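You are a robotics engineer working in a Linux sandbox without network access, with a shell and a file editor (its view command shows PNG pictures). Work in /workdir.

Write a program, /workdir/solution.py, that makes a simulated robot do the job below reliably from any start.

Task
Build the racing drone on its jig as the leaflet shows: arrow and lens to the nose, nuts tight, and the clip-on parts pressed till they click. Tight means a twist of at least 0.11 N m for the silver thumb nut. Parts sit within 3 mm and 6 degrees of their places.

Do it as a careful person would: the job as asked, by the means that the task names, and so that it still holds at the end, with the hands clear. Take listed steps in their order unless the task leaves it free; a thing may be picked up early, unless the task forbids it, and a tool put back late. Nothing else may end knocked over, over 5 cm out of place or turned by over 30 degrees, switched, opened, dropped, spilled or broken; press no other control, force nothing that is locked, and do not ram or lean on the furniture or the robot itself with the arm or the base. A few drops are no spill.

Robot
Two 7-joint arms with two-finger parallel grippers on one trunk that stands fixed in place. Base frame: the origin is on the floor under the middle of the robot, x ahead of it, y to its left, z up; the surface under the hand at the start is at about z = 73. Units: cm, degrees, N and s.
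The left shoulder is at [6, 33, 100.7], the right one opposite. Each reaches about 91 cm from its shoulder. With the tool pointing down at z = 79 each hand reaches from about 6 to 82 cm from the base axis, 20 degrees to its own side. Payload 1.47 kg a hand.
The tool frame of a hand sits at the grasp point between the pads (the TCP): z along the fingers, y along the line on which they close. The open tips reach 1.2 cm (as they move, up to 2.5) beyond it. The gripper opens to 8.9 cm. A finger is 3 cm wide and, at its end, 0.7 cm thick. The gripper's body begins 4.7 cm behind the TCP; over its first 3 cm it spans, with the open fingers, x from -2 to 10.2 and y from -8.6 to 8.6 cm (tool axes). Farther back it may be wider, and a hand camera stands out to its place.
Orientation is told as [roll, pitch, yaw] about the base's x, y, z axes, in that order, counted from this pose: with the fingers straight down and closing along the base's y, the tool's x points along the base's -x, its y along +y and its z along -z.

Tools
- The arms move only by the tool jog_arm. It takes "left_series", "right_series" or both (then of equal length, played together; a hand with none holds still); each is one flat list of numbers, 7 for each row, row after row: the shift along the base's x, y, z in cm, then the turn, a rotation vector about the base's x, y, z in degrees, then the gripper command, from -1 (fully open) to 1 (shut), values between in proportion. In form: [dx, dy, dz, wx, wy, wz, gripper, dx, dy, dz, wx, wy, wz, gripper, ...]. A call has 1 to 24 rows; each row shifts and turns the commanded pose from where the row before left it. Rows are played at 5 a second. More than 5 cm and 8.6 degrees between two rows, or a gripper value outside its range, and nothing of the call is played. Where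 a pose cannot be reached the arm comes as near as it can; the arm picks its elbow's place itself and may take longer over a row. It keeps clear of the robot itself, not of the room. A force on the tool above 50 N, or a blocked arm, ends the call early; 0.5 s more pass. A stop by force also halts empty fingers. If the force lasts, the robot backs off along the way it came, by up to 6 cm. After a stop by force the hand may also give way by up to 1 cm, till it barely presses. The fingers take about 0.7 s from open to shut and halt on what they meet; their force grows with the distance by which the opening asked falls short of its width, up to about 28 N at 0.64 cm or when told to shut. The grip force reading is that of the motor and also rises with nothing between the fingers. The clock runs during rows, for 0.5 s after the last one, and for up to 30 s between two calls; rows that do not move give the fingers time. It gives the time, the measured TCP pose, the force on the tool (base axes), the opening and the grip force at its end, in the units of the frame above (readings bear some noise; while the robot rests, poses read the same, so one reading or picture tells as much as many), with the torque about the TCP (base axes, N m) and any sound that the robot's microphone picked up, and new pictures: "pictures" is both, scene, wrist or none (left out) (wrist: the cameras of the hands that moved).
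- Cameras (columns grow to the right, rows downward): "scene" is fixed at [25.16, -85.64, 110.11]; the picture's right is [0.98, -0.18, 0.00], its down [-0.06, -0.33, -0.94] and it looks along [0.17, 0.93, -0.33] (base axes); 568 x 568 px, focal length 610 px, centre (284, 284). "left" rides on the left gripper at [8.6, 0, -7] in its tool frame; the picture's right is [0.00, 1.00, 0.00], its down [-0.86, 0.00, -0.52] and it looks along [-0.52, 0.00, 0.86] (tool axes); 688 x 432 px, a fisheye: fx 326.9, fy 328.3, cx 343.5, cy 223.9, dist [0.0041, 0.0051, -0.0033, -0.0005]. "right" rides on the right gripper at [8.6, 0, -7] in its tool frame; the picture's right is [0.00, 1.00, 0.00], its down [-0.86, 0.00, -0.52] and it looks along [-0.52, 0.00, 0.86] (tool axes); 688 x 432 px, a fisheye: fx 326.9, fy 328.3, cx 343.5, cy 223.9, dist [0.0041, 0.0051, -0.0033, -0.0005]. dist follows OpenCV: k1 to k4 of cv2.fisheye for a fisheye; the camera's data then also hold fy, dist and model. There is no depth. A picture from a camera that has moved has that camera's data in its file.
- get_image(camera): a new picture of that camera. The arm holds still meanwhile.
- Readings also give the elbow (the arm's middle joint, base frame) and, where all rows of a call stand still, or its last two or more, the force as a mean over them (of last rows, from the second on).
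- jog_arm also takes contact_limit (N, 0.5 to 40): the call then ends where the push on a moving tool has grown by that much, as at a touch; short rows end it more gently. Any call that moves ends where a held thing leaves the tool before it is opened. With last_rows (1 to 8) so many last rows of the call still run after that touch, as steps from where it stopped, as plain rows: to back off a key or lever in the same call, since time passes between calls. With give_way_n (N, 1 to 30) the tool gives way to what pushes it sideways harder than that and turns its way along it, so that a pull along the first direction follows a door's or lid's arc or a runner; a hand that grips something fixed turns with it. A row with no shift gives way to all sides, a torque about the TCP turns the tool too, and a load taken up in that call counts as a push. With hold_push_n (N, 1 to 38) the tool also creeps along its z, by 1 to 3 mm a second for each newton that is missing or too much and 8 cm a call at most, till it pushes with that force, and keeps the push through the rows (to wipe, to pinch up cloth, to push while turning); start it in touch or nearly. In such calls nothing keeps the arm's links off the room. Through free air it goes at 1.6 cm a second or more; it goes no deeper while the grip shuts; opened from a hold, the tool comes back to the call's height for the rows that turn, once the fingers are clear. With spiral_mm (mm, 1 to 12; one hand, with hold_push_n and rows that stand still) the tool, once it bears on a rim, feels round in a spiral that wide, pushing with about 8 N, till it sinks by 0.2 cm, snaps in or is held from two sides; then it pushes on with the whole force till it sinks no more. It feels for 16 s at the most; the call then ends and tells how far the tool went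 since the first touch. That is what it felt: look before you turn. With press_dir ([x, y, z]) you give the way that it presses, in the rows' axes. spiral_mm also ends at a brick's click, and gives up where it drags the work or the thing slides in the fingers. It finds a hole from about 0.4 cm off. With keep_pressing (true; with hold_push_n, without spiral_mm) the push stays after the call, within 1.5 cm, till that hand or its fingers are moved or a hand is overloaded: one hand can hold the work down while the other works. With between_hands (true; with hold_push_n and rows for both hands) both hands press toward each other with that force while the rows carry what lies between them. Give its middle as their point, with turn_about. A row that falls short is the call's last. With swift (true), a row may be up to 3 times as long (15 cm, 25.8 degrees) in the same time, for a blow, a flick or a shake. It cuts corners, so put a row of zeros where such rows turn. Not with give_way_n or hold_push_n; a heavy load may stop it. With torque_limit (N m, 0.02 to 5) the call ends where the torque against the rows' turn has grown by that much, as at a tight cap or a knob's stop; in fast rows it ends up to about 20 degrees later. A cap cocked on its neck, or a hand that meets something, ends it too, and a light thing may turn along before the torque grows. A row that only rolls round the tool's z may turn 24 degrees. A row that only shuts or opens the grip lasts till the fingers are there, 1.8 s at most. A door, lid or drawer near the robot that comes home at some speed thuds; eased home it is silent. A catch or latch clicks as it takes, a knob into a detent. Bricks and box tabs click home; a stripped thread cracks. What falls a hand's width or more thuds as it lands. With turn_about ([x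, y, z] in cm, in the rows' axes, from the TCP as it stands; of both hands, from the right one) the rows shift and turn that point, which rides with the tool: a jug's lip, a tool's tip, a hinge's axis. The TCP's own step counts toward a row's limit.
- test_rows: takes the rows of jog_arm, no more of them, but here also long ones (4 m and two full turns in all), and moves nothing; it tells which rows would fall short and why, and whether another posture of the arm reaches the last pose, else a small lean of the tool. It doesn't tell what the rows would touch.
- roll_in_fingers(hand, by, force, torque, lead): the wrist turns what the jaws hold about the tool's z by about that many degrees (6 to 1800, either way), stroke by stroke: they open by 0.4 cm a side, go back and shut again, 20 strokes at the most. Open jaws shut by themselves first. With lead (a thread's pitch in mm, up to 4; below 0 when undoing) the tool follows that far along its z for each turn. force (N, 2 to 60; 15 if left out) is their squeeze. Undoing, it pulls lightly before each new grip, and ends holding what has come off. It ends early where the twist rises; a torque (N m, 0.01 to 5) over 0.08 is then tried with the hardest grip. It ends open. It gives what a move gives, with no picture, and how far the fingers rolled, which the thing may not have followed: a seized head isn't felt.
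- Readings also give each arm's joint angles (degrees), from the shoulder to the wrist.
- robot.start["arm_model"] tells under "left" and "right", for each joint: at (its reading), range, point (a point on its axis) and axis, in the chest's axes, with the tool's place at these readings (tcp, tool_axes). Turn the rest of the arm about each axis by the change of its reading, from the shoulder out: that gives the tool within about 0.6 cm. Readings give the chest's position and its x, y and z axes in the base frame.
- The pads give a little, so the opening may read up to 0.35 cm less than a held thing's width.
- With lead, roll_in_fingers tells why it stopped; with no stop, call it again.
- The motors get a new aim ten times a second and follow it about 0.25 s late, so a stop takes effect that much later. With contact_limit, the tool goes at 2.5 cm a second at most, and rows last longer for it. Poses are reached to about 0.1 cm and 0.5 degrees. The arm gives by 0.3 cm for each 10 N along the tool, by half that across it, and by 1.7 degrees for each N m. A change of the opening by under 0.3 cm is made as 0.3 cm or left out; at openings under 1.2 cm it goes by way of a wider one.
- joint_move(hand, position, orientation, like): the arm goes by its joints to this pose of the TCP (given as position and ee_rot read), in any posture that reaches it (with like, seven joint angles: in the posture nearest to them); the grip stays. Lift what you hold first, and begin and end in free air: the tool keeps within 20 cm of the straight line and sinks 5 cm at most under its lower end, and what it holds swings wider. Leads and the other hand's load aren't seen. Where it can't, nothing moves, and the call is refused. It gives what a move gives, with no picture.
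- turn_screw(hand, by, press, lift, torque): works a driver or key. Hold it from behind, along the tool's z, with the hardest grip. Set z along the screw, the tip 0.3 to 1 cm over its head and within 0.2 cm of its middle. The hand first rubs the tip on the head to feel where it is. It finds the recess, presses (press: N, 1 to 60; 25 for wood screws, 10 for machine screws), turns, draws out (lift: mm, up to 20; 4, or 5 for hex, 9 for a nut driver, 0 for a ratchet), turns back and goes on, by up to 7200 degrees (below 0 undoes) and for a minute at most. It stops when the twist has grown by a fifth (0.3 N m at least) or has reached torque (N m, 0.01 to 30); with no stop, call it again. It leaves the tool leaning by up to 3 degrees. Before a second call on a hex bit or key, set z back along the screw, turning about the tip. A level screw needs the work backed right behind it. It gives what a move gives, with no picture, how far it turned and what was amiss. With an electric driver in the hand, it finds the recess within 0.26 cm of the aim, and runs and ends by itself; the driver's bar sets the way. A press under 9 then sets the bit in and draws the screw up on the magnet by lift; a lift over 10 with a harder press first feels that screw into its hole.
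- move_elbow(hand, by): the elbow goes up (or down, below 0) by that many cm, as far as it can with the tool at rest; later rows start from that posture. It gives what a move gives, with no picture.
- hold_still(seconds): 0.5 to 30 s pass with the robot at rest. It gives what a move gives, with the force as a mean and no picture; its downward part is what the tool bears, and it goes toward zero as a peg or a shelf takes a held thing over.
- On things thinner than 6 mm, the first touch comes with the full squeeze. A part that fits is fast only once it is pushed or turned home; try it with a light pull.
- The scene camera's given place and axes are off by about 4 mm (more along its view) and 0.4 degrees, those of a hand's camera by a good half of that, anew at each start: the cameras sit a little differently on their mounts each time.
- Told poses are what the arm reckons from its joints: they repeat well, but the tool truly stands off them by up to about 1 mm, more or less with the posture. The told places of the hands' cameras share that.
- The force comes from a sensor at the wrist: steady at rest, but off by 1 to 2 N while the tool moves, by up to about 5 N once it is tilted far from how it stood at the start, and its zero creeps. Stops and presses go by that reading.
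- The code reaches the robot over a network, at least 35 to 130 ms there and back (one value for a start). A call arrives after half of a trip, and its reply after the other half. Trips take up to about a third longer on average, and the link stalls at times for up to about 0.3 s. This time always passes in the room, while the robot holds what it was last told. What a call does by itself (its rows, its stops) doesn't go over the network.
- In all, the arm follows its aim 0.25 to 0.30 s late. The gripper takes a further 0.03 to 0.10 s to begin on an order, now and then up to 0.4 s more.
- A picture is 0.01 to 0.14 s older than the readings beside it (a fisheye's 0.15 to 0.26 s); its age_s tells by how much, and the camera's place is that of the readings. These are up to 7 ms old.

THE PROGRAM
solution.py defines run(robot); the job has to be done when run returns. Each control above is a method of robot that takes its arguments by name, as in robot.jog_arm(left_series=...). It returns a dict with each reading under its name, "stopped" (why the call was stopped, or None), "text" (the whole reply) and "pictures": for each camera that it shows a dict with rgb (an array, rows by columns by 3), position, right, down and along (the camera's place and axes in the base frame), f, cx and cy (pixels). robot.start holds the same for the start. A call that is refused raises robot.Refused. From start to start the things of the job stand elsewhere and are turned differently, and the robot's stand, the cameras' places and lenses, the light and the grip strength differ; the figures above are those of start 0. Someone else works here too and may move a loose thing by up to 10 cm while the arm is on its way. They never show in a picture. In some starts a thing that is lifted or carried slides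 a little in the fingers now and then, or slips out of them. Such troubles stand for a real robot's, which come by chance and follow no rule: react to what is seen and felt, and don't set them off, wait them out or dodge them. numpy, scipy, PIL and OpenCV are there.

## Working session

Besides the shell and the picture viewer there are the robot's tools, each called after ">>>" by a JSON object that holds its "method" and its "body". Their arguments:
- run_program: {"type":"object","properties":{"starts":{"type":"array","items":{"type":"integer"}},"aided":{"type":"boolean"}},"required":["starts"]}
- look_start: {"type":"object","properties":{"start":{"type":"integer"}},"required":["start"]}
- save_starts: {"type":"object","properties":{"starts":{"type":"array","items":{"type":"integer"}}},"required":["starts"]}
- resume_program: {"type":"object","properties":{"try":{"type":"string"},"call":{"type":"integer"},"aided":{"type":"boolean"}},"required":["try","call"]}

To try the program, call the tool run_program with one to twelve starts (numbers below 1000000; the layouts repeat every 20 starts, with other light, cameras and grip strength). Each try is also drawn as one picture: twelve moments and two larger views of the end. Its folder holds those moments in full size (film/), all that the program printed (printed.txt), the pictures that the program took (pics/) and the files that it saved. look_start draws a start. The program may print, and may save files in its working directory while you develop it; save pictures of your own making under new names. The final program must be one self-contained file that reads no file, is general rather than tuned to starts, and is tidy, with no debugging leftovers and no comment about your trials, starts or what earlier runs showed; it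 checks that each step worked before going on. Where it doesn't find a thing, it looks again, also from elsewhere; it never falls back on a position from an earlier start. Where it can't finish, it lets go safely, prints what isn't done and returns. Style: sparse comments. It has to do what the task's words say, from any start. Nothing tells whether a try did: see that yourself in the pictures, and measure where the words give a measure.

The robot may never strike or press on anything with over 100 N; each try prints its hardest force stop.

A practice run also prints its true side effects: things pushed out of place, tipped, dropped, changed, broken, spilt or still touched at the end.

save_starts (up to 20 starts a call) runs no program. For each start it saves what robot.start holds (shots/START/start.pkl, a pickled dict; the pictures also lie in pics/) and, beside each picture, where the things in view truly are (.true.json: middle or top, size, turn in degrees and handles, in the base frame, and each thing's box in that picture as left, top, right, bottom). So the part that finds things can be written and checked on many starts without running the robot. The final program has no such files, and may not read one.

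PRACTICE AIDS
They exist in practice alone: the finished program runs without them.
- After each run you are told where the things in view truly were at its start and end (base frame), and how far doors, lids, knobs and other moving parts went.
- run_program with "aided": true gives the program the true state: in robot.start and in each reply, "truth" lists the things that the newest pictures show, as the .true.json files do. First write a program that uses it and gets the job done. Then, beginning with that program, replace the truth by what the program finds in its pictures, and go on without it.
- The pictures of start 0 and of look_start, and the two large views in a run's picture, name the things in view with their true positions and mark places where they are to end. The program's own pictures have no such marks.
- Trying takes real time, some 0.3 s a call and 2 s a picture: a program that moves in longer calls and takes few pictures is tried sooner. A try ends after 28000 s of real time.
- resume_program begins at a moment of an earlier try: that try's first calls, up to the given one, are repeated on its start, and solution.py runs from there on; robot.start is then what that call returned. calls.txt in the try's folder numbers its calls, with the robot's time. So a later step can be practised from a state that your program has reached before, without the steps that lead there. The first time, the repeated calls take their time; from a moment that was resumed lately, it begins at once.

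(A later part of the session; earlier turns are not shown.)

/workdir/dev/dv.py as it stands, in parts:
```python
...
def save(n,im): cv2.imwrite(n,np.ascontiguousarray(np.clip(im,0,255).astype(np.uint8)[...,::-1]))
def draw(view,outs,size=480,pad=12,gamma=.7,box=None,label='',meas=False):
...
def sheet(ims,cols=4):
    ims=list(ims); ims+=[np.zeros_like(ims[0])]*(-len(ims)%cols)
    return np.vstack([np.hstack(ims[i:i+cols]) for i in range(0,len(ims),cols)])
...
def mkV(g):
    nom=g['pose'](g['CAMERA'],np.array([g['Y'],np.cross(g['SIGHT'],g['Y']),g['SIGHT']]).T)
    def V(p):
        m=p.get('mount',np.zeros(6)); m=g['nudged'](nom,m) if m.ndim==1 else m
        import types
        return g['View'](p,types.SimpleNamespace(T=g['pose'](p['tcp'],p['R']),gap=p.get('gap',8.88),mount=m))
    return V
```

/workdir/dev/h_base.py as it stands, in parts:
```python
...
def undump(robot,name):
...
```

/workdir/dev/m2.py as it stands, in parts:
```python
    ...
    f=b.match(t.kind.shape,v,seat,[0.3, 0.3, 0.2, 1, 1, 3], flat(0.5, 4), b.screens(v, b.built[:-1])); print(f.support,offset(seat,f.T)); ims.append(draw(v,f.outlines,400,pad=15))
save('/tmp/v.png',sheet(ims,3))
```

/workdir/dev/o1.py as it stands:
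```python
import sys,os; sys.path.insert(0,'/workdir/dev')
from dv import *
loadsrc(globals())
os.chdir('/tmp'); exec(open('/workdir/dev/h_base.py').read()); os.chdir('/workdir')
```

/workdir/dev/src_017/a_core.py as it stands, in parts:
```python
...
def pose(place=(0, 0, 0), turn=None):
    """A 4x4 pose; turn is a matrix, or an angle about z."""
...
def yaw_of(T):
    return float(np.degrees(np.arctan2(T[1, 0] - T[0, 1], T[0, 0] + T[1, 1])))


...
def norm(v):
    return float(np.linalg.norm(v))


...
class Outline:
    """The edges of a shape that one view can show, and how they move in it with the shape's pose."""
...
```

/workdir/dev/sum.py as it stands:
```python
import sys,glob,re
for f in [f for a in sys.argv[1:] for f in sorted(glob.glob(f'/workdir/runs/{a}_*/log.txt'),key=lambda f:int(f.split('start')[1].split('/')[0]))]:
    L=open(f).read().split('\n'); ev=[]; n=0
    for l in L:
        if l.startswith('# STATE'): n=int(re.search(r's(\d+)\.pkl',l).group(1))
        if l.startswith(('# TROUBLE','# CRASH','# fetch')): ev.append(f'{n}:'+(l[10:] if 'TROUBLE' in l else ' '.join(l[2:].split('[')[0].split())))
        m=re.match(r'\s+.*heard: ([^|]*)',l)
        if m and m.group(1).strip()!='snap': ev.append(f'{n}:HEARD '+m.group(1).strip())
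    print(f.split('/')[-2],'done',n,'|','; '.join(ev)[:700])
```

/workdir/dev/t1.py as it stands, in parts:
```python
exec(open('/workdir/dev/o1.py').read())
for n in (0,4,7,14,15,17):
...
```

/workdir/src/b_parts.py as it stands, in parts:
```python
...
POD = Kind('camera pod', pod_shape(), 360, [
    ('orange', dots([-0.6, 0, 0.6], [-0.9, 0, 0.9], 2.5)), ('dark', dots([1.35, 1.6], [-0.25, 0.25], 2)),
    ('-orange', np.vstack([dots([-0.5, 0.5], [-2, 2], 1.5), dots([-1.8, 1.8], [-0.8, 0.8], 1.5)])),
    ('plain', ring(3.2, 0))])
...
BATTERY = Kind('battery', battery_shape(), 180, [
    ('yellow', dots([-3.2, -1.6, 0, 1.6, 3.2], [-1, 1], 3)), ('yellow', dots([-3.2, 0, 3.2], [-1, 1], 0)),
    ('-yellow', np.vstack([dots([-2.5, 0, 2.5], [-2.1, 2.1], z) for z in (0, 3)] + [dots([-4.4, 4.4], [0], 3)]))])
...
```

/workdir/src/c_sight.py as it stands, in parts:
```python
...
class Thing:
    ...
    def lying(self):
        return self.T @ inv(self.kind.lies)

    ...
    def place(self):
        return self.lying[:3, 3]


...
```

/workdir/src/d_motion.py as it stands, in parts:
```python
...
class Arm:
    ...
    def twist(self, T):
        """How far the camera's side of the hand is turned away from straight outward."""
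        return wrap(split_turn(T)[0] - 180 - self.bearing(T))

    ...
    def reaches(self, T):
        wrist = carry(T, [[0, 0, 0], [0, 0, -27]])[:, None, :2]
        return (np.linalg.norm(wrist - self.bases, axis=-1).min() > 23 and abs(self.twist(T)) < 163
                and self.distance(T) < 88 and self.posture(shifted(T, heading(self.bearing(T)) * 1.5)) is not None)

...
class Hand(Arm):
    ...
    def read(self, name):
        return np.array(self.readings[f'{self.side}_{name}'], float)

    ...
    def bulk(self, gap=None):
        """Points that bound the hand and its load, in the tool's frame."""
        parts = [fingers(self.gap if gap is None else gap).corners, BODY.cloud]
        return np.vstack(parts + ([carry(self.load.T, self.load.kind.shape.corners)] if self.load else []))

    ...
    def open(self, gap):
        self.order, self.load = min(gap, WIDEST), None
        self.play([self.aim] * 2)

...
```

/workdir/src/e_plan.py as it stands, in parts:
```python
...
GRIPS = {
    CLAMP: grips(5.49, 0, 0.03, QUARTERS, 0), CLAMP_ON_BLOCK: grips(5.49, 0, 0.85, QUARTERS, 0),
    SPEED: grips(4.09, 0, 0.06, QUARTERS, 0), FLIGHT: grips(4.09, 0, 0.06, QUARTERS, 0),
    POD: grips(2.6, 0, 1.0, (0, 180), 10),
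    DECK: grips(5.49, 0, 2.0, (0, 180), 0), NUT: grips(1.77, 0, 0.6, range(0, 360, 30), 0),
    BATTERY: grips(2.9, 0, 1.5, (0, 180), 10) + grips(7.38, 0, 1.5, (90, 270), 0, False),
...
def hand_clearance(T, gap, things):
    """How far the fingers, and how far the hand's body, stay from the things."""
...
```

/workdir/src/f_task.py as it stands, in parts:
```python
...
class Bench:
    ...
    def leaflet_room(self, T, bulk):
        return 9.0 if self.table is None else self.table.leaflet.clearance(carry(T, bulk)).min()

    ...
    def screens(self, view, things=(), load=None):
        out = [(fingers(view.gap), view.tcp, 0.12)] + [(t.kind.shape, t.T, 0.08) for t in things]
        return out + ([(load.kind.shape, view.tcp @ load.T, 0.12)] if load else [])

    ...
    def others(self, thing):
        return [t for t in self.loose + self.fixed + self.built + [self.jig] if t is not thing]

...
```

>>> {"method": "run_program", "body": {"starts": [1,3,5,6,7,8,9,10,11,12,15,18]}}

```text
start 1: the program ran to its end; ended at 1768 s after 552 calls; force stops 0; side effects: none; picture: runs/018_start1/film.png
truly, at the start (base frame, cm): red motor arm middle [34.8, 28.9, 74.5], turned 99.0 degrees; blue motor arm middle [35.6, -9.8, 74.5], turned 92.0 degrees; red motor arm middle [42.1, 25.8, 74.5], turned 84.0 degrees; blue motor arm middle [43.8, -9.0, 74.5], turned -113.0 degrees; gold clamp plate middle [65.4, 32.6, 74.3], turned -87.0 degrees; green speed board middle [68.4, -3.1, 73.4], turned 52.0 degrees; purple flight board middle [37.4, 9.1, 73.4], turned 101.0 degrees; drone top deck middle [59.5, -14.5, 74.7], turned -142.0 degrees; orange camera pod middle [39.8, 1.8, 74.3], turned 127.0 degrees; green antenna mount middle [33.3,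 18.5, 73.9], turned 46.0 degrees; silver thumb nut middle [71.6, -11.7, 73.6], turned 2.0 degrees; silver thumb nut middle [71.1, -16.4, 73.6], turned -46.0 degrees; silver thumb nut middle [33.1, 0.1, 73.6], turned -145.0 degrees; silver thumb nut middle [40.7, -20.4, 73.6], turned 3.0 degrees; yellow clip-in battery middle [70.4, 21.5, 74.6], turned 177.0 degrees; red quick-release propeller middle [38.6, 44.5, 73.8], turned -69.0 degrees
truly, at the end (base frame, cm): red motor arm middle [48.4, 12.9, 76.2], turned 137.0 degrees; blue motor arm middle [58.4, 13.1, 76.2], turned 46.0 degrees; red motor arm middle [58.6, 3.1, 76.2], turned -44.0 degrees; blue motor arm middle [48.4, 3.2, 76.2], turned -137.0 degrees; gold clamp plate middle [53.5, 8.0, 75.4], turned -91.0 degrees; green speed board middle [53.5, 8.0, 76.0], turned 90.0 degrees; purple flight board middle [53.5, 8.0, 76.8], turned -90.0 degrees; drone top deck middle [53.5, 8.0, 77.3], turned -90.0 degrees; orange camera pod middle [47.2, 8.0, 76.1], turned -91.0 degrees; green antenna mount middle [59.3, 8.0, 77.7], turned -89.0 degrees; silver thumb nut middle [56.2, 5.3, 79.3], turned -65.0 degrees; silver thumb nut middle [56.2, 10.7, 79.3], turned -54.0 degrees; silver thumb nut middle [50.8, 5.3, 79.3], turned -142.0 degrees; silver thumb nut middle [50.8, 10.7, 79.3], turned 1.0 degrees; yellow clip-in battery middle [53.5, 8.0, 80.3], turned -90.0 degrees; red quick-release propeller middle [44.3, 16.1, 77.9], turned -124.0 degrees
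the camera pod won't go on
the battery has slid in the fingers
The drone is built.

start 3: the program ran to its end; ended at 1653 s after 513 calls; force stops 0; side effects: none; picture: runs/018_start3/film.png
truly, at the start (base frame, cm): red motor arm middle [25.5, 0.2, 74.5], turned 89.0 degrees; blue motor arm middle [26.1, -19.0, 74.5], turned -82.0 degrees; red motor arm middle [35.0, 13.9, 74.5], turned 46.0 degrees; blue motor arm middle [34.2, -25.9, 74.5], turned -102.0 degrees; gold clamp plate middle [53.9, 19.5, 74.3], turned -91.0 degrees; green speed board middle [32.0, 26.1, 73.4], turned -60.0 degrees; purple flight board middle [66.2, 15.6, 73.4], turned -150.0 degrees; drone top deck middle [49.2, -27.2, 74.7], turned -25.0 degrees; orange camera pod middle [60.4, 3.4, 74.3], turned -82.0 degrees; green antenna mount middle [46.5, 15.2, 73.9], turned -74.0 degrees; silver thumb nut middle [57.7, -15.0, 73.6], turned 10.0 degrees; silver thumb nut middle [30.7, 2.0, 73.6], turned -157.0 degrees; silver thumb nut middle [48.9, -52.0, 73.6], turned 132.0 degrees; silver thumb nut middle [37.8, -15.3, 73.6], turned -128.0 degrees; yellow clip-in battery middle [46.9, -16.9, 74.6], turned -88.0 degrees; red quick-release propeller middle [36.5, 41.8, 73.8], turned 161.0 degrees
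truly, at the end (base frame, cm): red motor arm middle [48.6, -7.0, 76.2], turned -44.0 degrees; blue motor arm middle [48.4, 3.1, 76.2], turned 47.0 degrees; red motor arm middle [38.5, 2.9, 76.2], turned 137.0 degrees; blue motor arm middle [38.6, -7.0, 76.2], turned -135.0 degrees; gold clamp plate middle [43.5, -2.0, 75.4], turned -90.0 degrees; green speed board middle [43.5, -2.0, 76.0], turned -90.0 degrees; purple flight board middle [43.5, -2.0, 76.8], turned -90.0 degrees; drone top deck middle [43.5, -2.0, 77.3], turned -90.0 degrees; orange camera pod middle [37.2, -2.0, 76.1], turned -90.0 degrees; green antenna mount middle [49.3, -2.0, 77.7], turned -89.0 degrees; silver thumb nut middle [46.2, 0.7, 79.3], turned 9.0 degrees; silver thumb nut middle [40.8, -4.7, 79.3], turned 173.0 degrees; silver thumb nut middle [40.8, 0.7, 79.3], turned 152.0 degrees; silver thumb nut middle [46.2, -4.7, 79.3], turned -164.0 degrees; yellow clip-in battery middle [43.5, -2.0, 80.3], turned -90.0 degrees; red quick-release propeller middle [36.2, 6.5, 77.9], turned 116.0 degrees
The drone is built.

start 5: the program ran to its end; ended at 1536 s after 477 calls; force stops 0; side effects: none; picture: runs/018_start5/film.png
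truly, at the start (base frame, cm): red motor arm middle [33.0, 11.1, 74.5], turned 63.0 degrees; blue motor arm middle [40.2, -25.1, 74.5], turned -13.0 degrees; red motor arm middle [45.9, 23.8, 74.5], turned -180.0 degrees; blue motor arm middle [35.0, -15.0, 74.5], turned -97.0 degrees; gold clamp plate middle [61.7, 29.1, 74.3], turned -104.0 degrees; green speed board middle [43.7, 30.0, 73.4], turned -7.0 degrees; purple flight board middle [63.2, 18.6, 73.4], turned -61.0 degrees; drone top deck middle [46.9, -9.8, 74.7], turned -41.0 degrees; orange camera pod middle [30.1, 1.8, 74.3], turned 17.0 degrees; green antenna mount middle [31.9, 23.1, 73.9], turned 168.0 degrees; silver thumb nut middle [66.5, -5.9, 73.6], turned 87.0 degrees; silver thumb nut middle [28.8, -11.9, 73.6], turned 42.0 degrees; silver thumb nut middle [30.4, -6.0, 73.6], turned -31.0 degrees; silver thumb nut middle [48.8, -21.9, 73.6], turned 19.0 degrees; yellow clip-in battery middle [63.2, 10.0, 74.6], turned 176.0 degrees; red quick-release propeller middle [42.2, 50.0, 73.8], turned -19.0 degrees
truly, at the end (base frame, cm): red motor arm middle [43.5, 12.9, 76.2], turned 136.0 degrees; blue motor arm middle [53.4, 13.1, 76.2], turned 47.0 degrees; red motor arm middle [53.5, 3.2, 76.2], turned -44.0 degrees; blue motor arm middle [43.5, 3.1, 76.2], turned -135.0 degrees; gold clamp plate middle [48.5, 8.0, 75.4], turned -90.0 degrees; green speed board middle [48.5, 8.0, 76.0], turned -90.0 degrees; purple flight board middle [48.5, 8.0, 76.8], turned -90.0 degrees; drone top deck middle [48.5, 8.0, 77.3], turned -90.0 degrees; orange camera pod middle [42.2, 8.0, 76.1], turned -89.0 degrees; green antenna mount middle [54.3, 8.0, 77.7], turned -90.0 degrees; silver thumb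 nut middle [45.8, 5.3, 79.3], turned 79.0 degrees; silver thumb nut middle [51.2, 10.7, 79.3], turned 39.0 degrees; silver thumb nut middle [51.2, 5.3, 79.3], turned -37.0 degrees; silver thumb nut middle [45.8, 10.7, 79.3], turned -1.0 degrees; yellow clip-in battery middle [48.5, 8.0, 80.3], turned -90.0 degrees; red quick-release propeller middle [39.6, 15.1, 77.9], turned -65.0 degrees
The drone is built.

start 6: the simulator could not run this start; take another

start 7: the program did not end by itself; ended at 63 s after 42 calls; force stops 0; side effects: none; picture: runs/018_start7/film.png
truly, at the start (base frame, cm): red motor arm middle [30.0, 30.9, 74.5], turned -108.0 degrees; blue motor arm middle [29.8, -3.5, 74.5], turned -81.0 degrees; red motor arm middle [39.2, 27.9, 74.5], turned -117.0 degrees; blue motor arm middle [43.2, -7.1, 74.5], turned -180.0 degrees; gold clamp plate middle [54.2, 26.0, 74.3], turned -89.0 degrees; green speed board middle [64.6, 22.9, 73.4], turned 68.0 degrees; purple flight board middle [63.9, 1.5, 73.4], turned 23.0 degrees; drone top deck middle [39.1, -15.1, 74.7], turned -161.0 degrees; orange camera pod middle [30.1, 17.5, 74.3], turned 97.0 degrees; green antenna mount middle [53.4, -3.4, 73.9], turned -6.0 degrees; silver thumb nut middle [58.2, -11.6, 73.6], turned -36.0 degrees; silver thumb nut middle [64.9, -20.8, 73.6], turned -96.0 degrees; silver thumb nut middle [66.5, -15.7, 73.6], turned 53.0 degrees; silver thumb nut middle [63.0, -7.0, 73.6], turned -156.0 degrees; yellow clip-in battery middle [53.5, 38.5, 74.6], turned 161.0 degrees; red quick-release propeller middle [33.2, 49.6, 73.8], turned -179.0 degrees
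truly, at the end (base frame, cm): red motor arm middle [30.0, 30.9, 74.5], turned -108.0 degrees; blue motor arm middle [29.8, -3.5, 74.5], turned -81.0 degrees; red motor arm middle [39.2, 27.9, 74.5], turned -117.0 degrees; blue motor arm middle [43.2, -7.1, 74.5], turned -180.0 degrees; gold clamp plate middle [54.2, 26.0, 74.3], turned -89.0 degrees; green speed board middle [64.6, 22.9, 73.4], turned 68.0 degrees; purple flight board middle [63.9, 1.5, 73.4], turned 23.0 degrees; drone top deck middle [39.1, -15.1, 74.7], turned -161.0 degrees; orange camera pod middle [30.1, 17.5, 74.3], turned 97.0 degrees; green antenna mount middle [53.4, -3.4, 73.9], turned -6.0 degrees; silver thumb nut middle [58.2, -11.6, 73.6], turned -36.0 degrees; silver thumb nut middle [64.9, -20.8, 73.6], turned -96.0 degrees; silver thumb nut middle [66.5, -15.7, 73.6], turned 53.0 degrees; silver thumb nut middle [63.0, -7.0, 73.6], turned -156.0 degrees; yellow clip-in battery middle [53.5, 38.5, 74.6], turned 161.0 degrees; red quick-release propeller middle [33.2, 49.6, 73.8], turned -179.0 degrees

start 8: the program did not end by itself; ended at 80 s after 44 calls; force stops 0; side effects: none; picture: runs/018_start8/film.png
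truly, at the start (base frame, cm): red motor arm middle [25.9, 31.4, 74.5], turned 86.0 degrees; blue motor arm middle [24.0, -4.6, 74.5], turned 81.0 degrees; red motor arm middle [37.5, 31.7, 74.5], turned 113.0 degrees; blue motor arm middle [31.0, -16.9, 74.5], turned -88.0 degrees; gold clamp plate middle [56.0, 26.5, 74.3], turned -78.0 degrees; green speed board middle [60.8, 16.0, 73.4], turned -85.0 degrees; purple flight board middle [46.8, 29.3, 73.4], turned -146.0 degrees; drone top deck middle [65.7, -16.4, 74.7], turned -129.0 degrees; orange camera pod middle [40.3, -7.2, 74.3], turned 144.0 degrees; green antenna mount middle [25.1, 21.0, 73.9], turned 59.0 degrees; silver thumb nut middle [56.4, -0.6, 73.6], turned -32.0 degrees; silver thumb nut middle [48.9, 22.9, 73.6], turned -112.0 degrees; silver thumb nut middle [26.5, -15.5, 73.6], turned -65.0 degrees; silver thumb nut middle [50.5, -6.7, 73.6], turned -53.0 degrees; yellow clip-in battery middle [28.1, 6.5, 74.6], turned -86.0 degrees; red quick-release propeller middle [34.4, 46.8, 73.8], turned 139.0 degrees
truly, at the end (base frame, cm): red motor arm middle [25.9, 31.4, 74.5], turned 86.0 degrees; blue motor arm middle [24.0, -4.6, 74.5], turned 81.0 degrees; red motor arm middle [37.5, 31.7, 74.5], turned 113.0 degrees; blue motor arm middle [31.0, -16.9, 74.5], turned -88.0 degrees; gold clamp plate middle [56.0, 26.5, 74.3], turned -78.0 degrees; green speed board middle [60.8, 16.0, 73.4], turned -85.0 degrees; purple flight board middle [46.8, 29.3, 73.4], turned -146.0 degrees; drone top deck middle [65.7, -16.4, 74.7], turned -129.0 degrees; orange camera pod middle [40.3, -7.2, 74.3], turned 144.0 degrees; green antenna mount middle [25.1, 21.0, 73.9], turned 59.0 degrees;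 silver thumb nut middle [56.4, -0.6, 73.6], turned -32.0 degrees; silver thumb nut middle [48.9, 22.9, 73.6], turned -112.0 degrees; silver thumb nut middle [26.5, -15.5, 73.6], turned -65.0 degrees; silver thumb nut middle [50.5, -6.7, 73.6], turned -53.0 degrees; yellow clip-in battery middle [28.1, 6.5, 74.6], turned -86.0 degrees; red quick-release propeller middle [34.4, 46.8, 73.8], turned 139.0 degrees

start 9: the program ran to its end; ended at 2399 s after 1040 calls; force stops 1, the hardest at 50 N; side effects: none; picture: runs/018_start9/film.png
truly, at the start (base frame, cm): red motor arm middle [52.1, 32.4, 74.5], turned 69.0 degrees; blue motor arm middle [46.7, -8.4, 74.5], turned -109.0 degrees; red motor arm middle [47.8, 5.7, 74.5], turned 55.0 degrees; blue motor arm middle [53.6, -12.3, 74.5], turned -87.0 degrees; gold clamp plate middle [73.0, 29.0, 74.3], turned -93.0 degrees; green speed board middle [60.7, 26.8, 73.4], turned 65.0 degrees; purple flight board middle [80.8, 21.4, 73.4], turned 92.0 degrees; drone top deck middle [71.4, -10.5, 74.7], turned -88.0 degrees; orange camera pod middle [54.7, 21.8, 74.3], turned 8.0 degrees; green antenna mount middle [43.3, 31.2, 73.9], turned 52.0 degrees; silver thumb nut middle [63.3, -7.6, 73.6], turned -67.0 degrees; silver thumb nut middle [59.4, -15.8, 73.6], turned 159.0 degrees; silver thumb nut middle [61.7, -22.7, 73.6], turned 49.0 degrees; silver thumb nut middle [79.8, 1.4, 73.6], turned -75.0 degrees; yellow clip-in battery middle [80.0, 10.8, 74.6], turned 99.0 degrees; red quick-release propeller middle [53.3, 49.8, 73.8], turned -83.0 degrees
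truly, at the end (base frame, cm): red motor arm middle [58.5, 13.0, 76.3], turned 136.0 degrees; blue motor arm middle [68.4, 13.0, 76.2], turned 46.0 degrees; red motor arm middle [68.5, 3.1, 76.2], turned -44.0 degrees; blue motor arm middle [58.6, 3.1, 76.2], turned -135.0 degrees; gold clamp plate middle [63.5, 8.1, 75.4], turned -89.0 degrees; green speed board middle [63.5, 8.0, 76.0], turned 91.0 degrees; purple flight board middle [63.5, 8.0, 76.8], turned -89.0 degrees; drone top deck middle [63.5, 8.0, 77.3], turned 91.0 degrees; orange camera pod middle [57.2, 8.0, 76.1], turned -90.0 degrees; green antenna mount middle [69.3, 8.1, 77.7], turned 90.0 degrees; silver thumb nut middle [60.8, 5.3, 79.3], turned -102.0 degrees; silver thumb nut middle [66.2, 5.3, 79.3], turned -89.0 degrees; silver thumb nut middle [66.2, 10.7, 79.3], turned 49.0 degrees; silver thumb nut middle [83.3, 0.6, 73.6], turned 71.0 degrees; yellow clip-in battery middle [80.0, 10.8, 74.6], turned 99.0 degrees; red quick-release propeller middle [53.3, 49.8, 73.8], turned -83.0 degrees
the grip on the nut is amiss
the grip on the nut is amiss
the grip on the nut is amiss
the grip on the nut is amiss
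the grip on the nut is amiss
no nut is within reach
no nut is within reach
no nut is within reach
no nut is within reach
no nut is within reach
no nut is within reach
no nut is within reach
no nut is within reach
no nut is within reach
no nut is within reach
no nut is within reach
no nut is within reach
no nut is within reach
no nut is within reach
the nut could not be put in
Not done: nut, battery, blue propeller, red propeller, blue propeller, red propeller

start 10: the program ran to its end; ended at 1708 s after 555 calls; force stops 0; side effects: none; picture: runs/018_start10/film.png
truly, at the start (base frame, cm): red motor arm middle [32.3, 11.4, 74.5], turned 86.0 degrees; blue motor arm middle [36.8, -25.7, 74.5], turned 122.0 degrees; red motor arm middle [40.4, 17.7, 74.5], turned 55.0 degrees; blue motor arm middle [64.7, -27.6, 74.5], turned 59.0 degrees; gold clamp plate middle [58.5, 18.0, 74.3], turned -90.0 degrees; green speed board middle [66.0, 36.6, 73.4], turned 100.0 degrees; purple flight board middle [50.1, 17.2, 73.4], turned -71.0 degrees; drone top deck middle [51.5, -21.9, 74.7], turned -108.0 degrees; orange camera pod middle [32.8, -0.2, 74.3], turned 76.0 degrees; green antenna mount middle [46.5, -32.4, 73.9], turned 113.0 degrees; silver thumb nut middle [52.8, -36.5, 73.6], turned 36.0 degrees; silver thumb nut middle [65.7, 12.0, 73.6], turned -150.0 degrees; silver thumb nut middle [33.0, -13.3, 73.6], turned 47.0 degrees; silver thumb nut middle [28.7, -42.5, 73.6], turned 60.0 degrees; yellow clip-in battery middle [64.7, 1.4, 74.6], turned 27.0 degrees; red quick-release propeller middle [34.8, 32.9, 73.8], turned -142.0 degrees
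truly, at the end (base frame, cm): red motor arm middle [53.5, -7.0, 76.2], turned -45.0 degrees; blue motor arm middle [43.6, -7.0, 76.2], turned -135.0 degrees; red motor arm middle [43.4, 2.9, 76.2], turned 137.0 degrees; blue motor arm middle [53.5, 2.9, 76.2], turned 44.0 degrees; gold clamp plate middle [48.5, -2.0, 75.4], turned -90.0 degrees; green speed board middle [48.5, -2.0, 76.0], turned 90.0 degrees; purple flight board middle [48.5, -2.0, 76.8], turned -90.0 degrees; drone top deck middle [48.5, -2.0, 77.3], turned -90.0 degrees; orange camera pod middle [42.2, -2.0, 76.1], turned -90.0 degrees; green antenna mount middle [54.3, -2.0, 77.7], turned 90.0 degrees; silver thumb nut middle [51.2, 0.7, 79.3], turned 33.0 degrees; silver thumb nut middle [51.2, -4.7, 79.3], turned -130.0 degrees; silver thumb nut middle [45.8, -4.7, 79.3], turned 47.0 degrees; silver thumb nut middle [45.8, 0.7, 79.3], turned 83.0 degrees; yellow clip-in battery middle [48.5, -2.0, 80.3], turned 90.0 degrees; red quick-release propeller middle [56.3, -8.8, 77.9], turned 175.0 degrees
the camera pod won't go on
The drone is built.

start 11: the simulator could not run this start; take another

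start 12: the program ran to its end; ended at 1975 s after 687 calls; force stops 0; side effects: none; picture: runs/018_start12/film.png
truly, at the start (base frame, cm): red motor arm middle [48.5, 31.0, 74.5], turned -1.0 degrees; blue motor arm middle [24.5, -20.2, 74.5], turned -101.0 degrees; red motor arm middle [29.5, 27.9, 74.5], turned -162.0 degrees; blue motor arm middle [40.6, -17.8, 74.5], turned 178.0 degrees; gold clamp plate middle [52.0, 22.1, 74.3], turned -85.0 degrees; green speed board middle [45.1, 53.6, 73.4], turned 160.0 degrees; purple flight board middle [27.9, 7.8, 73.4], turned 92.0 degrees; drone top deck middle [54.1, -44.8, 74.7], turned 67.0 degrees; orange camera pod middle [25.4, 16.8, 74.3], turned 75.0 degrees; green antenna mount middle [59.8, 1.4, 73.9], turned -150.0 degrees; silver thumb nut middle [49.2, -32.6, 73.6], turned 98.0 degrees; silver thumb nut middle [55.2, -0.7, 73.6], turned 89.0 degrees; silver thumb nut middle [51.2, -15.5, 73.6], turned -48.0 degrees; silver thumb nut middle [50.1, -7.9, 73.6], turned -98.0 degrees; yellow clip-in battery middle [58.5, 12.2, 74.6], turned 168.0 degrees; red quick-release propeller middle [37.7, 41.9, 73.8], turned -8.0 degrees
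truly, at the end (base frame, cm): red motor arm middle [38.6, 8.0, 76.2], turned 135.0 degrees; blue motor arm middle [48.4, 8.2, 76.2], turned 47.0 degrees; red motor arm middle [48.5, -1.9, 76.2], turned -45.0 degrees; blue motor arm middle [38.5, -2.0, 76.2], turned -135.0 degrees; gold clamp plate middle [43.5, 3.0, 75.4], turned -90.0 degrees; drone top deck middle [43.5, 3.0, 77.3], turned 90.0 degrees; orange camera pod middle [37.2, 3.0, 76.1], turned -90.0 degrees; green antenna mount middle [49.3, 3.0, 77.7], turned -90.0 degrees; silver thumb nut middle [40.8, 5.7, 79.3], turned 122.0 degrees; silver thumb nut middle [40.8, 0.3, 79.3], turned 49.0 degrees; silver thumb nut middle [46.2, 5.7, 79.3], turned -51.0 degrees; silver thumb nut middle [46.2, 0.3, 79.3], turned -139.0 degrees; yellow clip-in battery middle [43.5, 3.0, 80.3], turned 90.0 degrees; red quick-release propeller middle [50.7, -5.7, 77.9], turned -60.0 degrees; blue quick-release propeller middle [51.4, 10.3, 77.9], turned -34.0 degrees; red quick-release propeller middle [36.3, 10.1, 77.9], turned 25.0 degrees
the blue arm slipped out of the fingers
the antenna won't go on
the camera pod won't go on
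the grip on the nut is amiss
The drone is built.

start 15: the simulator could not run this start; take another

start 18: the program ran to its end; ended at 1771 s after 581 calls; force stops 0; side effects: none; picture: runs/018_start18/film.png
truly, at the start (base frame, cm): red motor arm middle [39.4, 27.9, 74.5], turned 82.0 degrees; blue motor arm middle [42.5, -7.8, 74.5], turned -91.0 degrees; red motor arm middle [74.0, 22.3, 74.5], turned 115.0 degrees; blue motor arm middle [82.1, -18.9, 74.5], turned -177.0 degrees; gold clamp plate middle [61.5, 32.0, 74.3], turned -103.0 degrees; green speed board middle [74.6, 32.7, 73.4], turned 3.0 degrees; purple flight board middle [58.8, 51.6, 73.4], turned -178.0 degrees; drone top deck middle [51.6, -8.8, 74.7], turned 17.0 degrees; orange camera pod middle [39.7, 4.1, 74.3], turned -160.0 degrees; green antenna mount middle [46.2, -18.4, 73.9], turned 128.0 degrees; silver thumb nut middle [72.3, -11.6, 73.6], turned -80.0 degrees; silver thumb nut middle [63.5, -11.2, 73.6], turned 144.0 degrees; silver thumb nut middle [45.4, 19.3, 73.6], turned -35.0 degrees; silver thumb nut middle [72.3, -15.7, 73.6], turned 34.0 degrees; yellow clip-in battery middle [74.5, 2.4, 74.6], turned 106.0 degrees; red quick-release propeller middle [45.8, 53.8, 73.8], turned -46.0 degrees
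truly, at the end (base frame, cm): red motor arm middle [53.5, 18.1, 76.2], turned 136.0 degrees; blue motor arm middle [53.6, 8.1, 76.2], turned -135.0 degrees; red motor arm middle [63.5, 8.0, 76.2], turned -45.0 degrees; blue motor arm middle [63.6, 18.0, 76.2], turned 45.0 degrees; gold clamp plate middle [58.6, 13.0, 75.4], turned -90.0 degrees; drone top deck middle [58.6, 13.0, 77.3], turned 90.0 degrees; orange camera pod middle [52.2, 13.1, 76.1], turned -91.0 degrees; green antenna mount middle [64.3, 13.0, 77.7], turned -89.0 degrees; silver thumb nut middle [61.2, 15.7, 79.3], turned 4.0 degrees; silver thumb nut middle [61.2, 10.3, 79.3], turned 137.0 degrees; silver thumb nut middle [55.8, 10.3, 79.3], turned -86.0 degrees; silver thumb nut middle [55.8, 15.7, 79.3], turned 30.0 degrees; yellow clip-in battery middle [58.6, 13.0, 80.3], turned 90.0 degrees; red quick-release propeller middle [49.3, 20.8, 77.9], turned -95.0 degrees; blue quick-release propeller middle [49.8, 4.5, 77.9], turned -95.0 degrees; red quick-release propeller middle [66.3, 6.1, 77.9], turned 176.0 degrees
the nut is no longer where it was
the grip on the battery is amiss
the battery has slid in the fingers
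The drone is built.
```

```bash
cd /workdir; python dev/sum.py 018; for s in 7 8; do tail -c 400 runs/018_start$s/printed.txt; tail -2 runs/018_start$s/log.txt | cut -c1-150; tail -2 runs/018_start$s/calls.txt | cut -c1-150; done; ls runs/018_start6 runs/018_start11 2>&1 | head; free -m; cat /sys/fs/cgroup/memory.max /sys/fs/cgroup/memory.peak /sys/fs/cgroup/memory.events 2>/dev/null; df -h /workdir | tail -1
```

```text
018_start1 done 19 | 8:the camera pod won't go on; 14:the battery has slid in the fingers
018_start3 done 19 | 2:fetch blue arm left 0; 6:fetch flight board left -10; 7:fetch antenna left 0
018_start5 done 19 | 7:fetch antenna left 0
018_start6 done 11 | 7:fetch antenna right 0; 8:the camera pod won't go on
018_start7 done 0 | 
018_start8 done 0 | 
018_start9 done 13 | 6:fetch flight board left 20; 9:fetch deck right 0; 11:fetch nut left 32; 11:the grip on the nut is amiss; 11:fetch nut left 32; 11:the grip on the nut is amiss; 11:fetch nut left 32; 11:the grip on the nut is amiss; 11:fetch nut right 32; 11:the grip on the nut is amiss; 11:fetch nut left 32; 11:the grip on the nut is amiss; 11:fetch nut right 0; 12:fetch nut right 0; 13:no nut is within reach; 13:no nut is within reach; 13:no nut is within reach; 13:no nut is within reach; 13:no nut is within reach; 13:no nut is within reach; 13:no nut is within reach; 13:no nut is within reach; 13:no nut is within reach; 13:no nut is within reach; 13:no nut is within reach; 13:no nut is within reach; 13:n
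018_start10 done 19 | 2:fetch blue arm right 0; 7:fetch antenna right 0; 8:the camera pod won't go on
018_start11 done 8 | 7:fetch antenna right 0; 8:no camera pod is within reach
018_start12 done 19 | 2:fetch blue arm left 20; 2:the blue arm slipped out of the fingers; 2:fetch blue arm left 20; 3:fetch red arm left 0; 7:fetch antenna left 0; 7:the antenna won't go on; 8:the camera pod won't go on; 11:the grip on the nut is amiss
018_start15 done 12 | 9:fetch deck right 0; 12:fetch nut right 32; 12:the grip on the nut is amiss
018_start18 done 19 | 2:fetch blue arm right 10; 10:the nut is no longer where it was; 12:fetch nut right 0; 14:fetch battery left 20; 14:the grip on the battery is amiss; 14:the battery has slid in the fingers; 17:fetch blue propeller right 10
40 pic 16
41 left joint_move {} -> [62.18 32.09 97.98] [   0.1   14.8 -179.9] F[-0.5 -0.1 -0.3] M[ 0.01 -0.08  0.  ] gap 8.87 
41 63.2 s joint_move
42 63.3 s get_image
42 pic 17
43 left joint_move {} -> [36.69 54.36 97.98] [   0.    15.2 -180. ] F[-0.2 -0.2 -0.1] M[ 0.02 -0.04  0.01] gap 8.89 
43 79.8 s joint_move
44 79.9 s get_image
runs/018_start11:
log.txt
pics
printed.txt
s0.pkl
s1.pkl
s2.pkl
s3.pkl
s4.pkl
s5.pkl
               total        used        free      shared  buff/cache   available
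Mem:            3984         366        2723          13        1125        3617
Swap:              0           0           0
/dev/vda        252G  4.8G   77G   6% /
```

```bash
cd /workdir && dmesg 2>/dev/null | grep -i -E "oom|killed" | tail -4 | cut -c1-200; for s in 6 11 15; do echo == $s; tail -c 300 runs/018_start$s/printed.txt; tail -4 runs/018_start$s/log.txt | cut -c1-170; stat -c %y runs/018_start$s/log.txt; done; stat -c '%n %y' runs/018_start{1,3,9}/log.txt;  echo; awk '/# step camera pod/,/STATE s9/' runs/018_start1/log.txt | grep '^#' | cut -c1-150
```

```text
== 6
the camera pod won't go on
# rolled 2241.0
346 left jog_arm {'left_series': 2} -> [46.13  5.18 81.73] [ -1.    0.2 115.3] F[ 0.   0.4 -0.2] M[-0.08  0.03  0.  ] gap 2.58 
347 left jog_arm {'left_series': 4} -> [46.11  5.14 86.14] [ -1.    0.2 115.3] F[-0.6  0.2 -0.5] M[-0.04 -0.05  0.  ] gap 2.58 
348 left jog_arm {'left_series': 2} -> [46.11  5.14 86.13] [ -1.    0.2 115.3] F[-0.6  0.2 -0.5] M[-0.04 -0.05 -0.01] gap 8.87 
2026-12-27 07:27:54.782511229 +0000
== 11
no camera pod is within reach
233 pic 60
234 right joint_move {} -> [ 50.06 -38.   106.08] [   0.   15. -180.] F[-0.4  0.3  0.3] M[-0.03 -0.04 -0.03] gap 8.88 
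235 pic 61
236 right joint_move {} -> [ 26.08 -37.99 106.09] [   0.    14.9 -180. ] F[-0.3  0.3  0. ] M[-0.04 -0.04 -0.02] gap 8.88 
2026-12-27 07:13:39.598475159 +0000
== 15
the grip on the nut is amiss
319 pic 76
320 right joint_move {} -> [ 70.03 -28.21 106.04] [  -0.2   14.9 -180. ] F[0.5 0.9 1. ] M[-0.12  0.12 -0.05] gap 8.89 
321 pic 77
322 right joint_move {} -> [ 46.05 -27.94 106.11] [ -0.1  15.  180. ] F[0.6 0.6 0.5] M[-0.07  0.11 -0.03] gap 8.89 
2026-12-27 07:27:54.130511201 +0000
runs/018_start1/log.txt 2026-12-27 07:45:11.610554960 +0000
runs/018_start3/log.txt 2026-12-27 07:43:29.678550661 +0000
runs/018_start9/log.txt 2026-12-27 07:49:16.422565286 +0000

# step camera pod left 0
# spot camera pod score 0.91 sup 0.91 [39.43  1.49 73.04] 36.7
# touch -0.00 [-0.05 -0.06  0.   -0.   -0.1  -0.03]
# grip gap 2.60 [-0.04  0.01 -0.02 -0.    0.1  -0.03]
# load sup 0.66/80 [-0.08 -0.01 -0.01  0.03  0.19 -0.21] sup 0.84/79 [-0.06 -0.01 -0.05 -0.04  1.11  0.11]
# load sup 0.84/82 [ 0.01 -0.    0.    0.03 -0.06 -0.14] sup 0.85/82 [ 0.01 -0.01  0.01  0.07 -0.16 -0.24]
# jig sup 0.77/338 [ 0.03  0.03 -0.02  0.06 -0.01 -0.06]
# aligned [ 0.   -0.01  1.05  0.39  0.43  0.06]
# lowered [-0.01  0.01  0.35  0.39  0.43  0.06] [-0.1 -0.6 -0.4]
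# load sup 0.82/82 [-0.   -0.01  0.    0.03 -0.04 -0.25] sup 0.81/82 [-0.02 -0.01  0.02  0.07 -0.11 -0.29]
# jig sup 0.79/339 [ 0.06  0.06 -0.01  0.04  0.03 -0.05]
# aligned [ 0.15  0.    0.95  0.36  0.35 -0.11]
# lowered [ 0.04  0.04  0.4   0.36  0.35 -0.21] [-0.3 -0.3  0.2]
# load sup 0.84/83 [-0.   -0.01  0.    0.02 -0.02 -0.09] sup 0.83/83 [-0.01 -0.    0.01  0.03 -0.03 -0.07]
# jig sup 0.79/338 [ 0.06  0.03  0.01  0.06  0.03 -0.06]
# aligned [-0.1   0.05  1.    0.33  0.32 -0.01]
# lowered [-0.16  0.08  0.45  0.33  0.32 -0.01] [-0.7 -0.6 -0.3]
# load sup 0.83/82 [-0.    0.01  0.   -0.01 -0.05  0.2 ] sup 0.83/82 [-0.01  0.    0.01  0.01 -0.11  0.03]
# jig sup 0.76/339 [ 0.03  0.03 -0.02  0.03  0.01 -0.04]
# aligned [ 0.01  0.19  0.97  0.38  0.3  -0.22]
# lowered [-0.05  0.21  0.47  0.38  0.3  -0.22] [-0.7 -0.3  0.2]
# load sup 0.78/82 [ 0.   -0.01  0.    0.03  0.02 -0.23] sup 0.77/83 [ 0.   -0.01 -0.    0.04  0.05 -0.15]
# jig sup 0.79/339 [ 0.04  0.05  0.    0.01  0.01 -0.04]
# aligned [-0.03 -0.16  0.97 -0.24  0.22 -0.09]
# lowered [-0.04 -0.07  0.35 -0.14  0.22 -0.09] [-0.6 -0.9  0.1]
# load sup 0.78/83 [ 0.   -0.    0.    0.01 -0.05 -0.04] sup 0.76/84 [-0.   -0.    0.    0.01 -0.1  -0.03]
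# jig sup 0.77/340 [ 0.06  0.06 -0.02  0.02 -0.01 -0.04]
# aligned [ 0.29 -0.04  0.92  0.15  0.09 -0.05]
# lowered [ 0.22  0.04  0.46  0.15  0.09 -0.05] [-0.7 -0.6  0.6]
# load sup 0.79/83 [-0.01  0.    0.    0.01 -0.07 -0.05] sup 0.77/82 [-0.03  0.    0.02  0.01 -0.14 -0.06]
# jig sup 0.76/341 [ 0.02  0.04 -0.01 -0.02 -0.01  0.  ]
# aligned [-0.24 -0.01  0.99  0.18  0.02 -0.04]
# lowered [-0.31  0.05  0.47  0.18  0.02 -0.04] [-0.8 -0.4  0.2]
# TROUBLE the camera pod won't go on
# step camera pod left 0
# spot camera pod score 0.87 sup 0.94 [39.49  1.47 73.04] 35.8
# touch -0.00 [ 0.01 -0.04  0.   -0.1  -0.    0.01]
# grip gap 2.60 [ 0.01 -0.02  0.02 -0.1   0.    0.01]
# load sup 0.57/81 [ 0.01  0.02 -0.    0.03  0.01 -0.35] sup 0.70/79 [ 0.03  0.02 -0.05  0.02  1.21 -0.18]
# load sup 0.82/82 [ 0.01 -0.01  0.    0.04 -0.26 -0.21] sup 0.81/82 [ 0.   -0.01  0.01  0.06 -0.45 -0.17]
# jig sup 0.77/342 [ 0.06  0.04 -0.02 -0.   -0.01 -0.04]
# aligned [ 0.01 -0.03  1.06  0.14  0.05 -0.12]
# lowered [-0.07  0.03  0.11  0.24  0.05 -0.02] [-0.6 -0.8 -0.1]
# pressed 15 0 [-0.08  0.03  0.07 -0.36  0.06  0.08]
# pressed 24 1 [-0.05  0.   -0.02 -0.16 -0.15  0.18]
# check sup 0.45/158 [-0.03 -0.1   0.07 -0.07 -0.25  0.26]
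# STATE s9.pkl call 288
```

```bash
cd /workdir && ctx(){ grep '^#' runs/018_start$1/log.txt | grep -B$3 -m$4 "$2" | cut -c1-165; echo; }; echo S12 drop; grep -B5 -m1 "slipped" runs/018_start12/log.txt | cut -c1-220; echo S12 ant; ctx 12 "antenna won't" 40 1 | grep "lowered\|pressed\|felt\|step\|spot"; echo S12 nut; ctx 12 "nut is amiss" 5 1; echo S15 nut; ctx 15 "nut is amiss" 4 1; echo S9 nut; ctx 9 "nut is amiss" 4 2; echo S1 batt; ctx 1 "has slid" 3 1; echo S18; ctx 18 "TROUBLE" 3 3
```

```text
S12 drop
98 left jog_arm {'left_series': 2} -> [ 24.65 -19.83  75.89] [ 0.1 19.9 79.3] F[-0.4  0.3  0.4] M[-0.03 -0.05  0.02] gap 1.45 
# grip gap 1.45 [ 0.   -0.11  0.02  0.09 -0.1   0.06]
99 pic 29
# load sup 0.67/197 [-0.09 -0.09 -0.02  0.05 -0.32  0.68] sup 0.69/195 [-0.08 -0.09 -0.04  0.11 -0.43  0.68]
100 left jog_arm {'left_series': 24} -> [ 24.52 -19.66  85.33] [ 0.  19.8 79.3] F[-0.2  0.8 -0.1] M[-0.1  -0.03  0.02] gap 0.00 stopped in row 4 (left hand): the held thing left the tool; the commanded pose is now the me
# TROUBLE the blue arm slipped out of the fingers
S12 ant
# spot antenna score 1.02 sup 0.85 [59.83  1.39 72.99] -150.3
# step antenna left 50
# spot antenna score 1.02 sup 0.87 [49.25 17.5  72.99] 133.8
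# lowered [ 0.01 -0.01  0.38  0.07 -0.18  0.06] [ 0.2 -0.5  0.1]
# lowered [ 0.1  -0.03  0.43 -0.04 -0.04 -0.14] [-0.1 -0.7  0.1]
# lowered [-0.14 -0.03  0.45 -0.1  -0.02 -0.17] [ 0.4 -0.6  0.3]
# lowered [-0.02  0.16  0.47  0.04 -0.   -0.27] [ 0.2 -0.5  0.4]
# lowered [-0.03 -0.1   0.49  0.    0.07 -0.21] [-0.1 -0.5  0.1]
# lowered [ 0.18 -0.02  0.52 -0.05  0.07 -0.13] [ 0.5 -0.7  0.2]
# lowered [-0.26  0.01  0.5   0.13 -0.03 -0.17] [ 0.5 -0.7  0.4]
S12 nut
# STATE s11.pkl call 467
# step nut right 0
# spot nut score 0.71 sup 0.93 [50.09 -7.98 72.99] -0.3
# grip gap 1.68 [-0.   -0.01 -0.02 -0.17  0.1  -0.15]
# load sup 0.18/95 [-0.1   0.2  -0.01 -0.01  0.04  0.02] sup 0.49/86 [-0.26 -0.03  0.02  0.05 15.59 -0.01]
# TROUBLE the grip on the nut is amiss

S15 nut
# fetch nut right 32 [ 82.88 -18.26  73.04] [46.   -8.   73.04] 0.0
# spot nut score 1.01 sup 0.93 [ 82.88 -18.24  73.04] -0.9
# touch 0.03 [-0.01  0.01 -0.04 -0.17 -0.1   0.27]
# grip gap 0.00 [ 0.04  0.04  0.04  0.05 -0.09  0.32]
# TROUBLE the grip on the nut is amiss

S9 nut
# fetch nut left 32 [79.85  1.38 73.04] [49.2  14.4  73.05] 0.0
# spot nut score 1.01 sup 0.92 [79.83  1.37 73.04] 1.0
# touch -0.02 [-0.04  0.07  0.   -0.03  0.   -0.12]
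# grip gap 0.00 [ 0.06  0.07  0.01  0.08  0.   -0.08]
# TROUBLE the grip on the nut is amiss
--
# fetch nut left 32 [81.51  0.67 73.04] [49.2  14.4  73.05] 0.0
# spot nut score 1.01 sup 0.93 [81.45  0.7  73.05] 1.5
# touch -0.01 [ 0.01  0.01  0.02 -0.06 -0.2   0.1 ]
# grip gap 0.00 [ 0.05  0.    0.04 -0.1  -0.17  0.12]
# TROUBLE the grip on the nut is amiss

S1 batt
# pressed 33 0 [ 0.33 -0.05  0.15  0.03 -0.71 -0.29]
# pressed 38 0 [ 0.5  -0.06 -0.33 -0.16 -1.01 -0.39]
# load sup 0.33/125 [-0.32 -0.07 -0.02  0.01 -0.08 -0.31] sup 0.76/127 [-0.15  0.01 -0.43  0.04 -0.22 -0.11]
# TROUBLE the battery has slid in the fingers

S18
# check sup 0.36/539 [-0.23 -0.04  0.18 -0.14 -0.75 -0.06]
# STATE s10.pkl call 243
# step nut left 0
# TROUBLE the nut is no longer where it was
--
# touch -0.01 [-0.02  0.06  0.01  0.1   0.1   0.06]
# grip gap 2.88 [-0.02  0.04  0.02 -0.1   0.1   0.06]
# load sup 0.17/124 [ 0.01  0.04  0.    0.01 -0.01  0.62] sup 0.53/123 [ 0.47  0.03  0.2  -0.05 -3.21  0.16]
# TROUBLE the grip on the battery is amiss
--
# grip gap 2.88 [ 0.04 -0.01 -0.03 -0.2  -0.1  -0.1 ]
# load sup 0.49/124 [ 0.24 -0.02  0.01  0.09  0.26  0.21] sup 0.53/124 [ 0.28 -0.01  0.19  0.02 -3.09  0.08]
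# load sup 0.56/124 [ 0.3   0.02  0.01 -0.04 -0.01 -0.34] sup 0.62/123 [ 0.16  0.02  0.08  0.07 -1.97 -0.1 ]
# TROUBLE the battery has slid in the fingers
```

```bash
cd /workdir && grep -B3 -A2 -m1 "force on the tool\|50 N" runs/018_start9/log.txt | cut -c1-230; grep '^#' runs/018_start1/log.txt | grep -B12 -m1 "has slid" | cut -c1-130; cat > /tmp/a.py <<'E'
exec(open('/workdir/dev/o1.py').read())
b=undump(None,'runs/018_start11/s8.pkl')
print(b.jig.place,[(t.kind.name,t.place[:2].round(1),round(yaw_of(t.lying))) for t in b.loose if norm(t.place-[t for t in b.loose if t.kind is POD][0].place)<14])
t=[t for t in b.loose if t.kind is POD][0]
for h in b.hands:
    for g in GRIPS[POD]:
        T=t.lying@g.T
        if h.reaches(T): print(h.side,g.pitch,round(h.twist(T)),np.round(hand_clearance(T,g.width+1,b.others(t)),2),round(b.leaflet_room(T,h.bulk(3.6)),1),end='; ')
P=pickle.load(open('runs/018_start18/pics.pkl','rb')); V=mkV(globals())
L=open('runs/018_start18/log.txt').read().split('\n'); ims=[]
b=undump(None,'runs/018_start18/s14.pkl')
for i,l in enumerate(L):
    if l.startswith('# spot battery'):
        k=int(L[i-1].split()[-1]); v=V(P[k]); w=l.replace('[',' ').replace(']',' ').split(); T=pose([float(x) for x in w[-4:-1]],float(w[-1])); print(l)
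        ims.append(draw(v,[Outline(v,BATTERY.shape,T,b.screens(v))],400,pad=30))
save('/tmp/v.png',sheet(ims[1:4],3))
E
python /tmp/a.py
```

```text
342 left jog_arm {'left_series': 14, 'contact_limit': 3} -> [80.67  0.34 75.98] [  0.1  31.8 179.9] F[ 0.1 -0.1  0. ] M[0.01 0.01 0.03] gap 2.80 stopped in row 13 (left hand): TOUCH
# touch -0.01 [ 0.04  0.02  0.04 -0.01 -0.2  -0.14]
343 left jog_arm {'left_series': 2} -> [80.67  0.34 76.44] [  0.1  31.8 179.9] F[ 0.  -0.3 -0.7] M[ 0.02 -0.01  0.04] gap 2.75 
344 left jog_arm {'left_series': 2} -> [80.61  0.3  76.6 ] [  0.   31.8 179.9] F[ 0.2 -0.1  0.2] M[-0.02  0.04  0.01] gap 0.00 stopped in row 1 (left hand): the force on the tool passed its limit at 50 N (the readings are from aft
    stops so far: 1, the hardest at 50 N
# grip gap 0.00 [-0.05  0.02  0.09  0.09 -0.2  -0.11]
# grip gap 2.92 [-0.01  0.03 -0.03  0.2   0.   -0.2 ]
# load sup 0.70/126 [-0.02  0.08 -0.01 -0.04 -0.38  0.54] sup 0.68/126 [-0.02  0.01 -0.01  0.06 -0.47  0.23]
# load sup 0.73/125 [-0.04 -0.03  0.01  0.01 -0.32  0.33] sup 0.69/126 [ 0.07 -0.03 -0.09  0.05  0.34  0.22]
# jig sup 0.82/373 [ 0.01  0.02  0.02  0.05 -0.01  0.05]
# host sup 0.41/138 [-0.02  0.03 -0.   -0.01 -0.1   0.24]
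# aligned [-0.01  0.01  0.91  0.03 -0.11 -0.09]
# lowered [ 0.16  0.01  0.35  0.03 -0.21 -0.09] [-1.3  0.4  0.5]
# pressed 15 0 [ 0.3  -0.04  0.27 -0.06 -1.21 -0.19]
# pressed 24 0 [ 0.31 -0.05  0.17 -0.06 -1.01 -0.29]
# pressed 33 0 [ 0.33 -0.05  0.15  0.03 -0.71 -0.29]
# pressed 38 0 [ 0.5  -0.06 -0.33 -0.16 -1.01 -0.39]
# load sup 0.33/125 [-0.32 -0.07 -0.02  0.01 -0.08 -0.31] sup 0.76/127 [-0.15  0.01 -0.43  0.04 -0.22 -0.11]
# TROUBLE the battery has slid in the fingers
[43.53 -2.02 73.06] [('camera pod', array([ 24.3, -24.8]), -103)]
# spot battery score 0.95 sup 0.84 [74.38  2.4  72.99] 15.8
# spot battery score 0.90 sup 0.57 [42.13  4.76 72.99] 0.3
# spot battery score 0.92 sup 0.45 [42.3   4.71 72.99] -0.0
# spot battery score 0.90 sup 0.60 [42.52  4.7  72.99] 0.2
```

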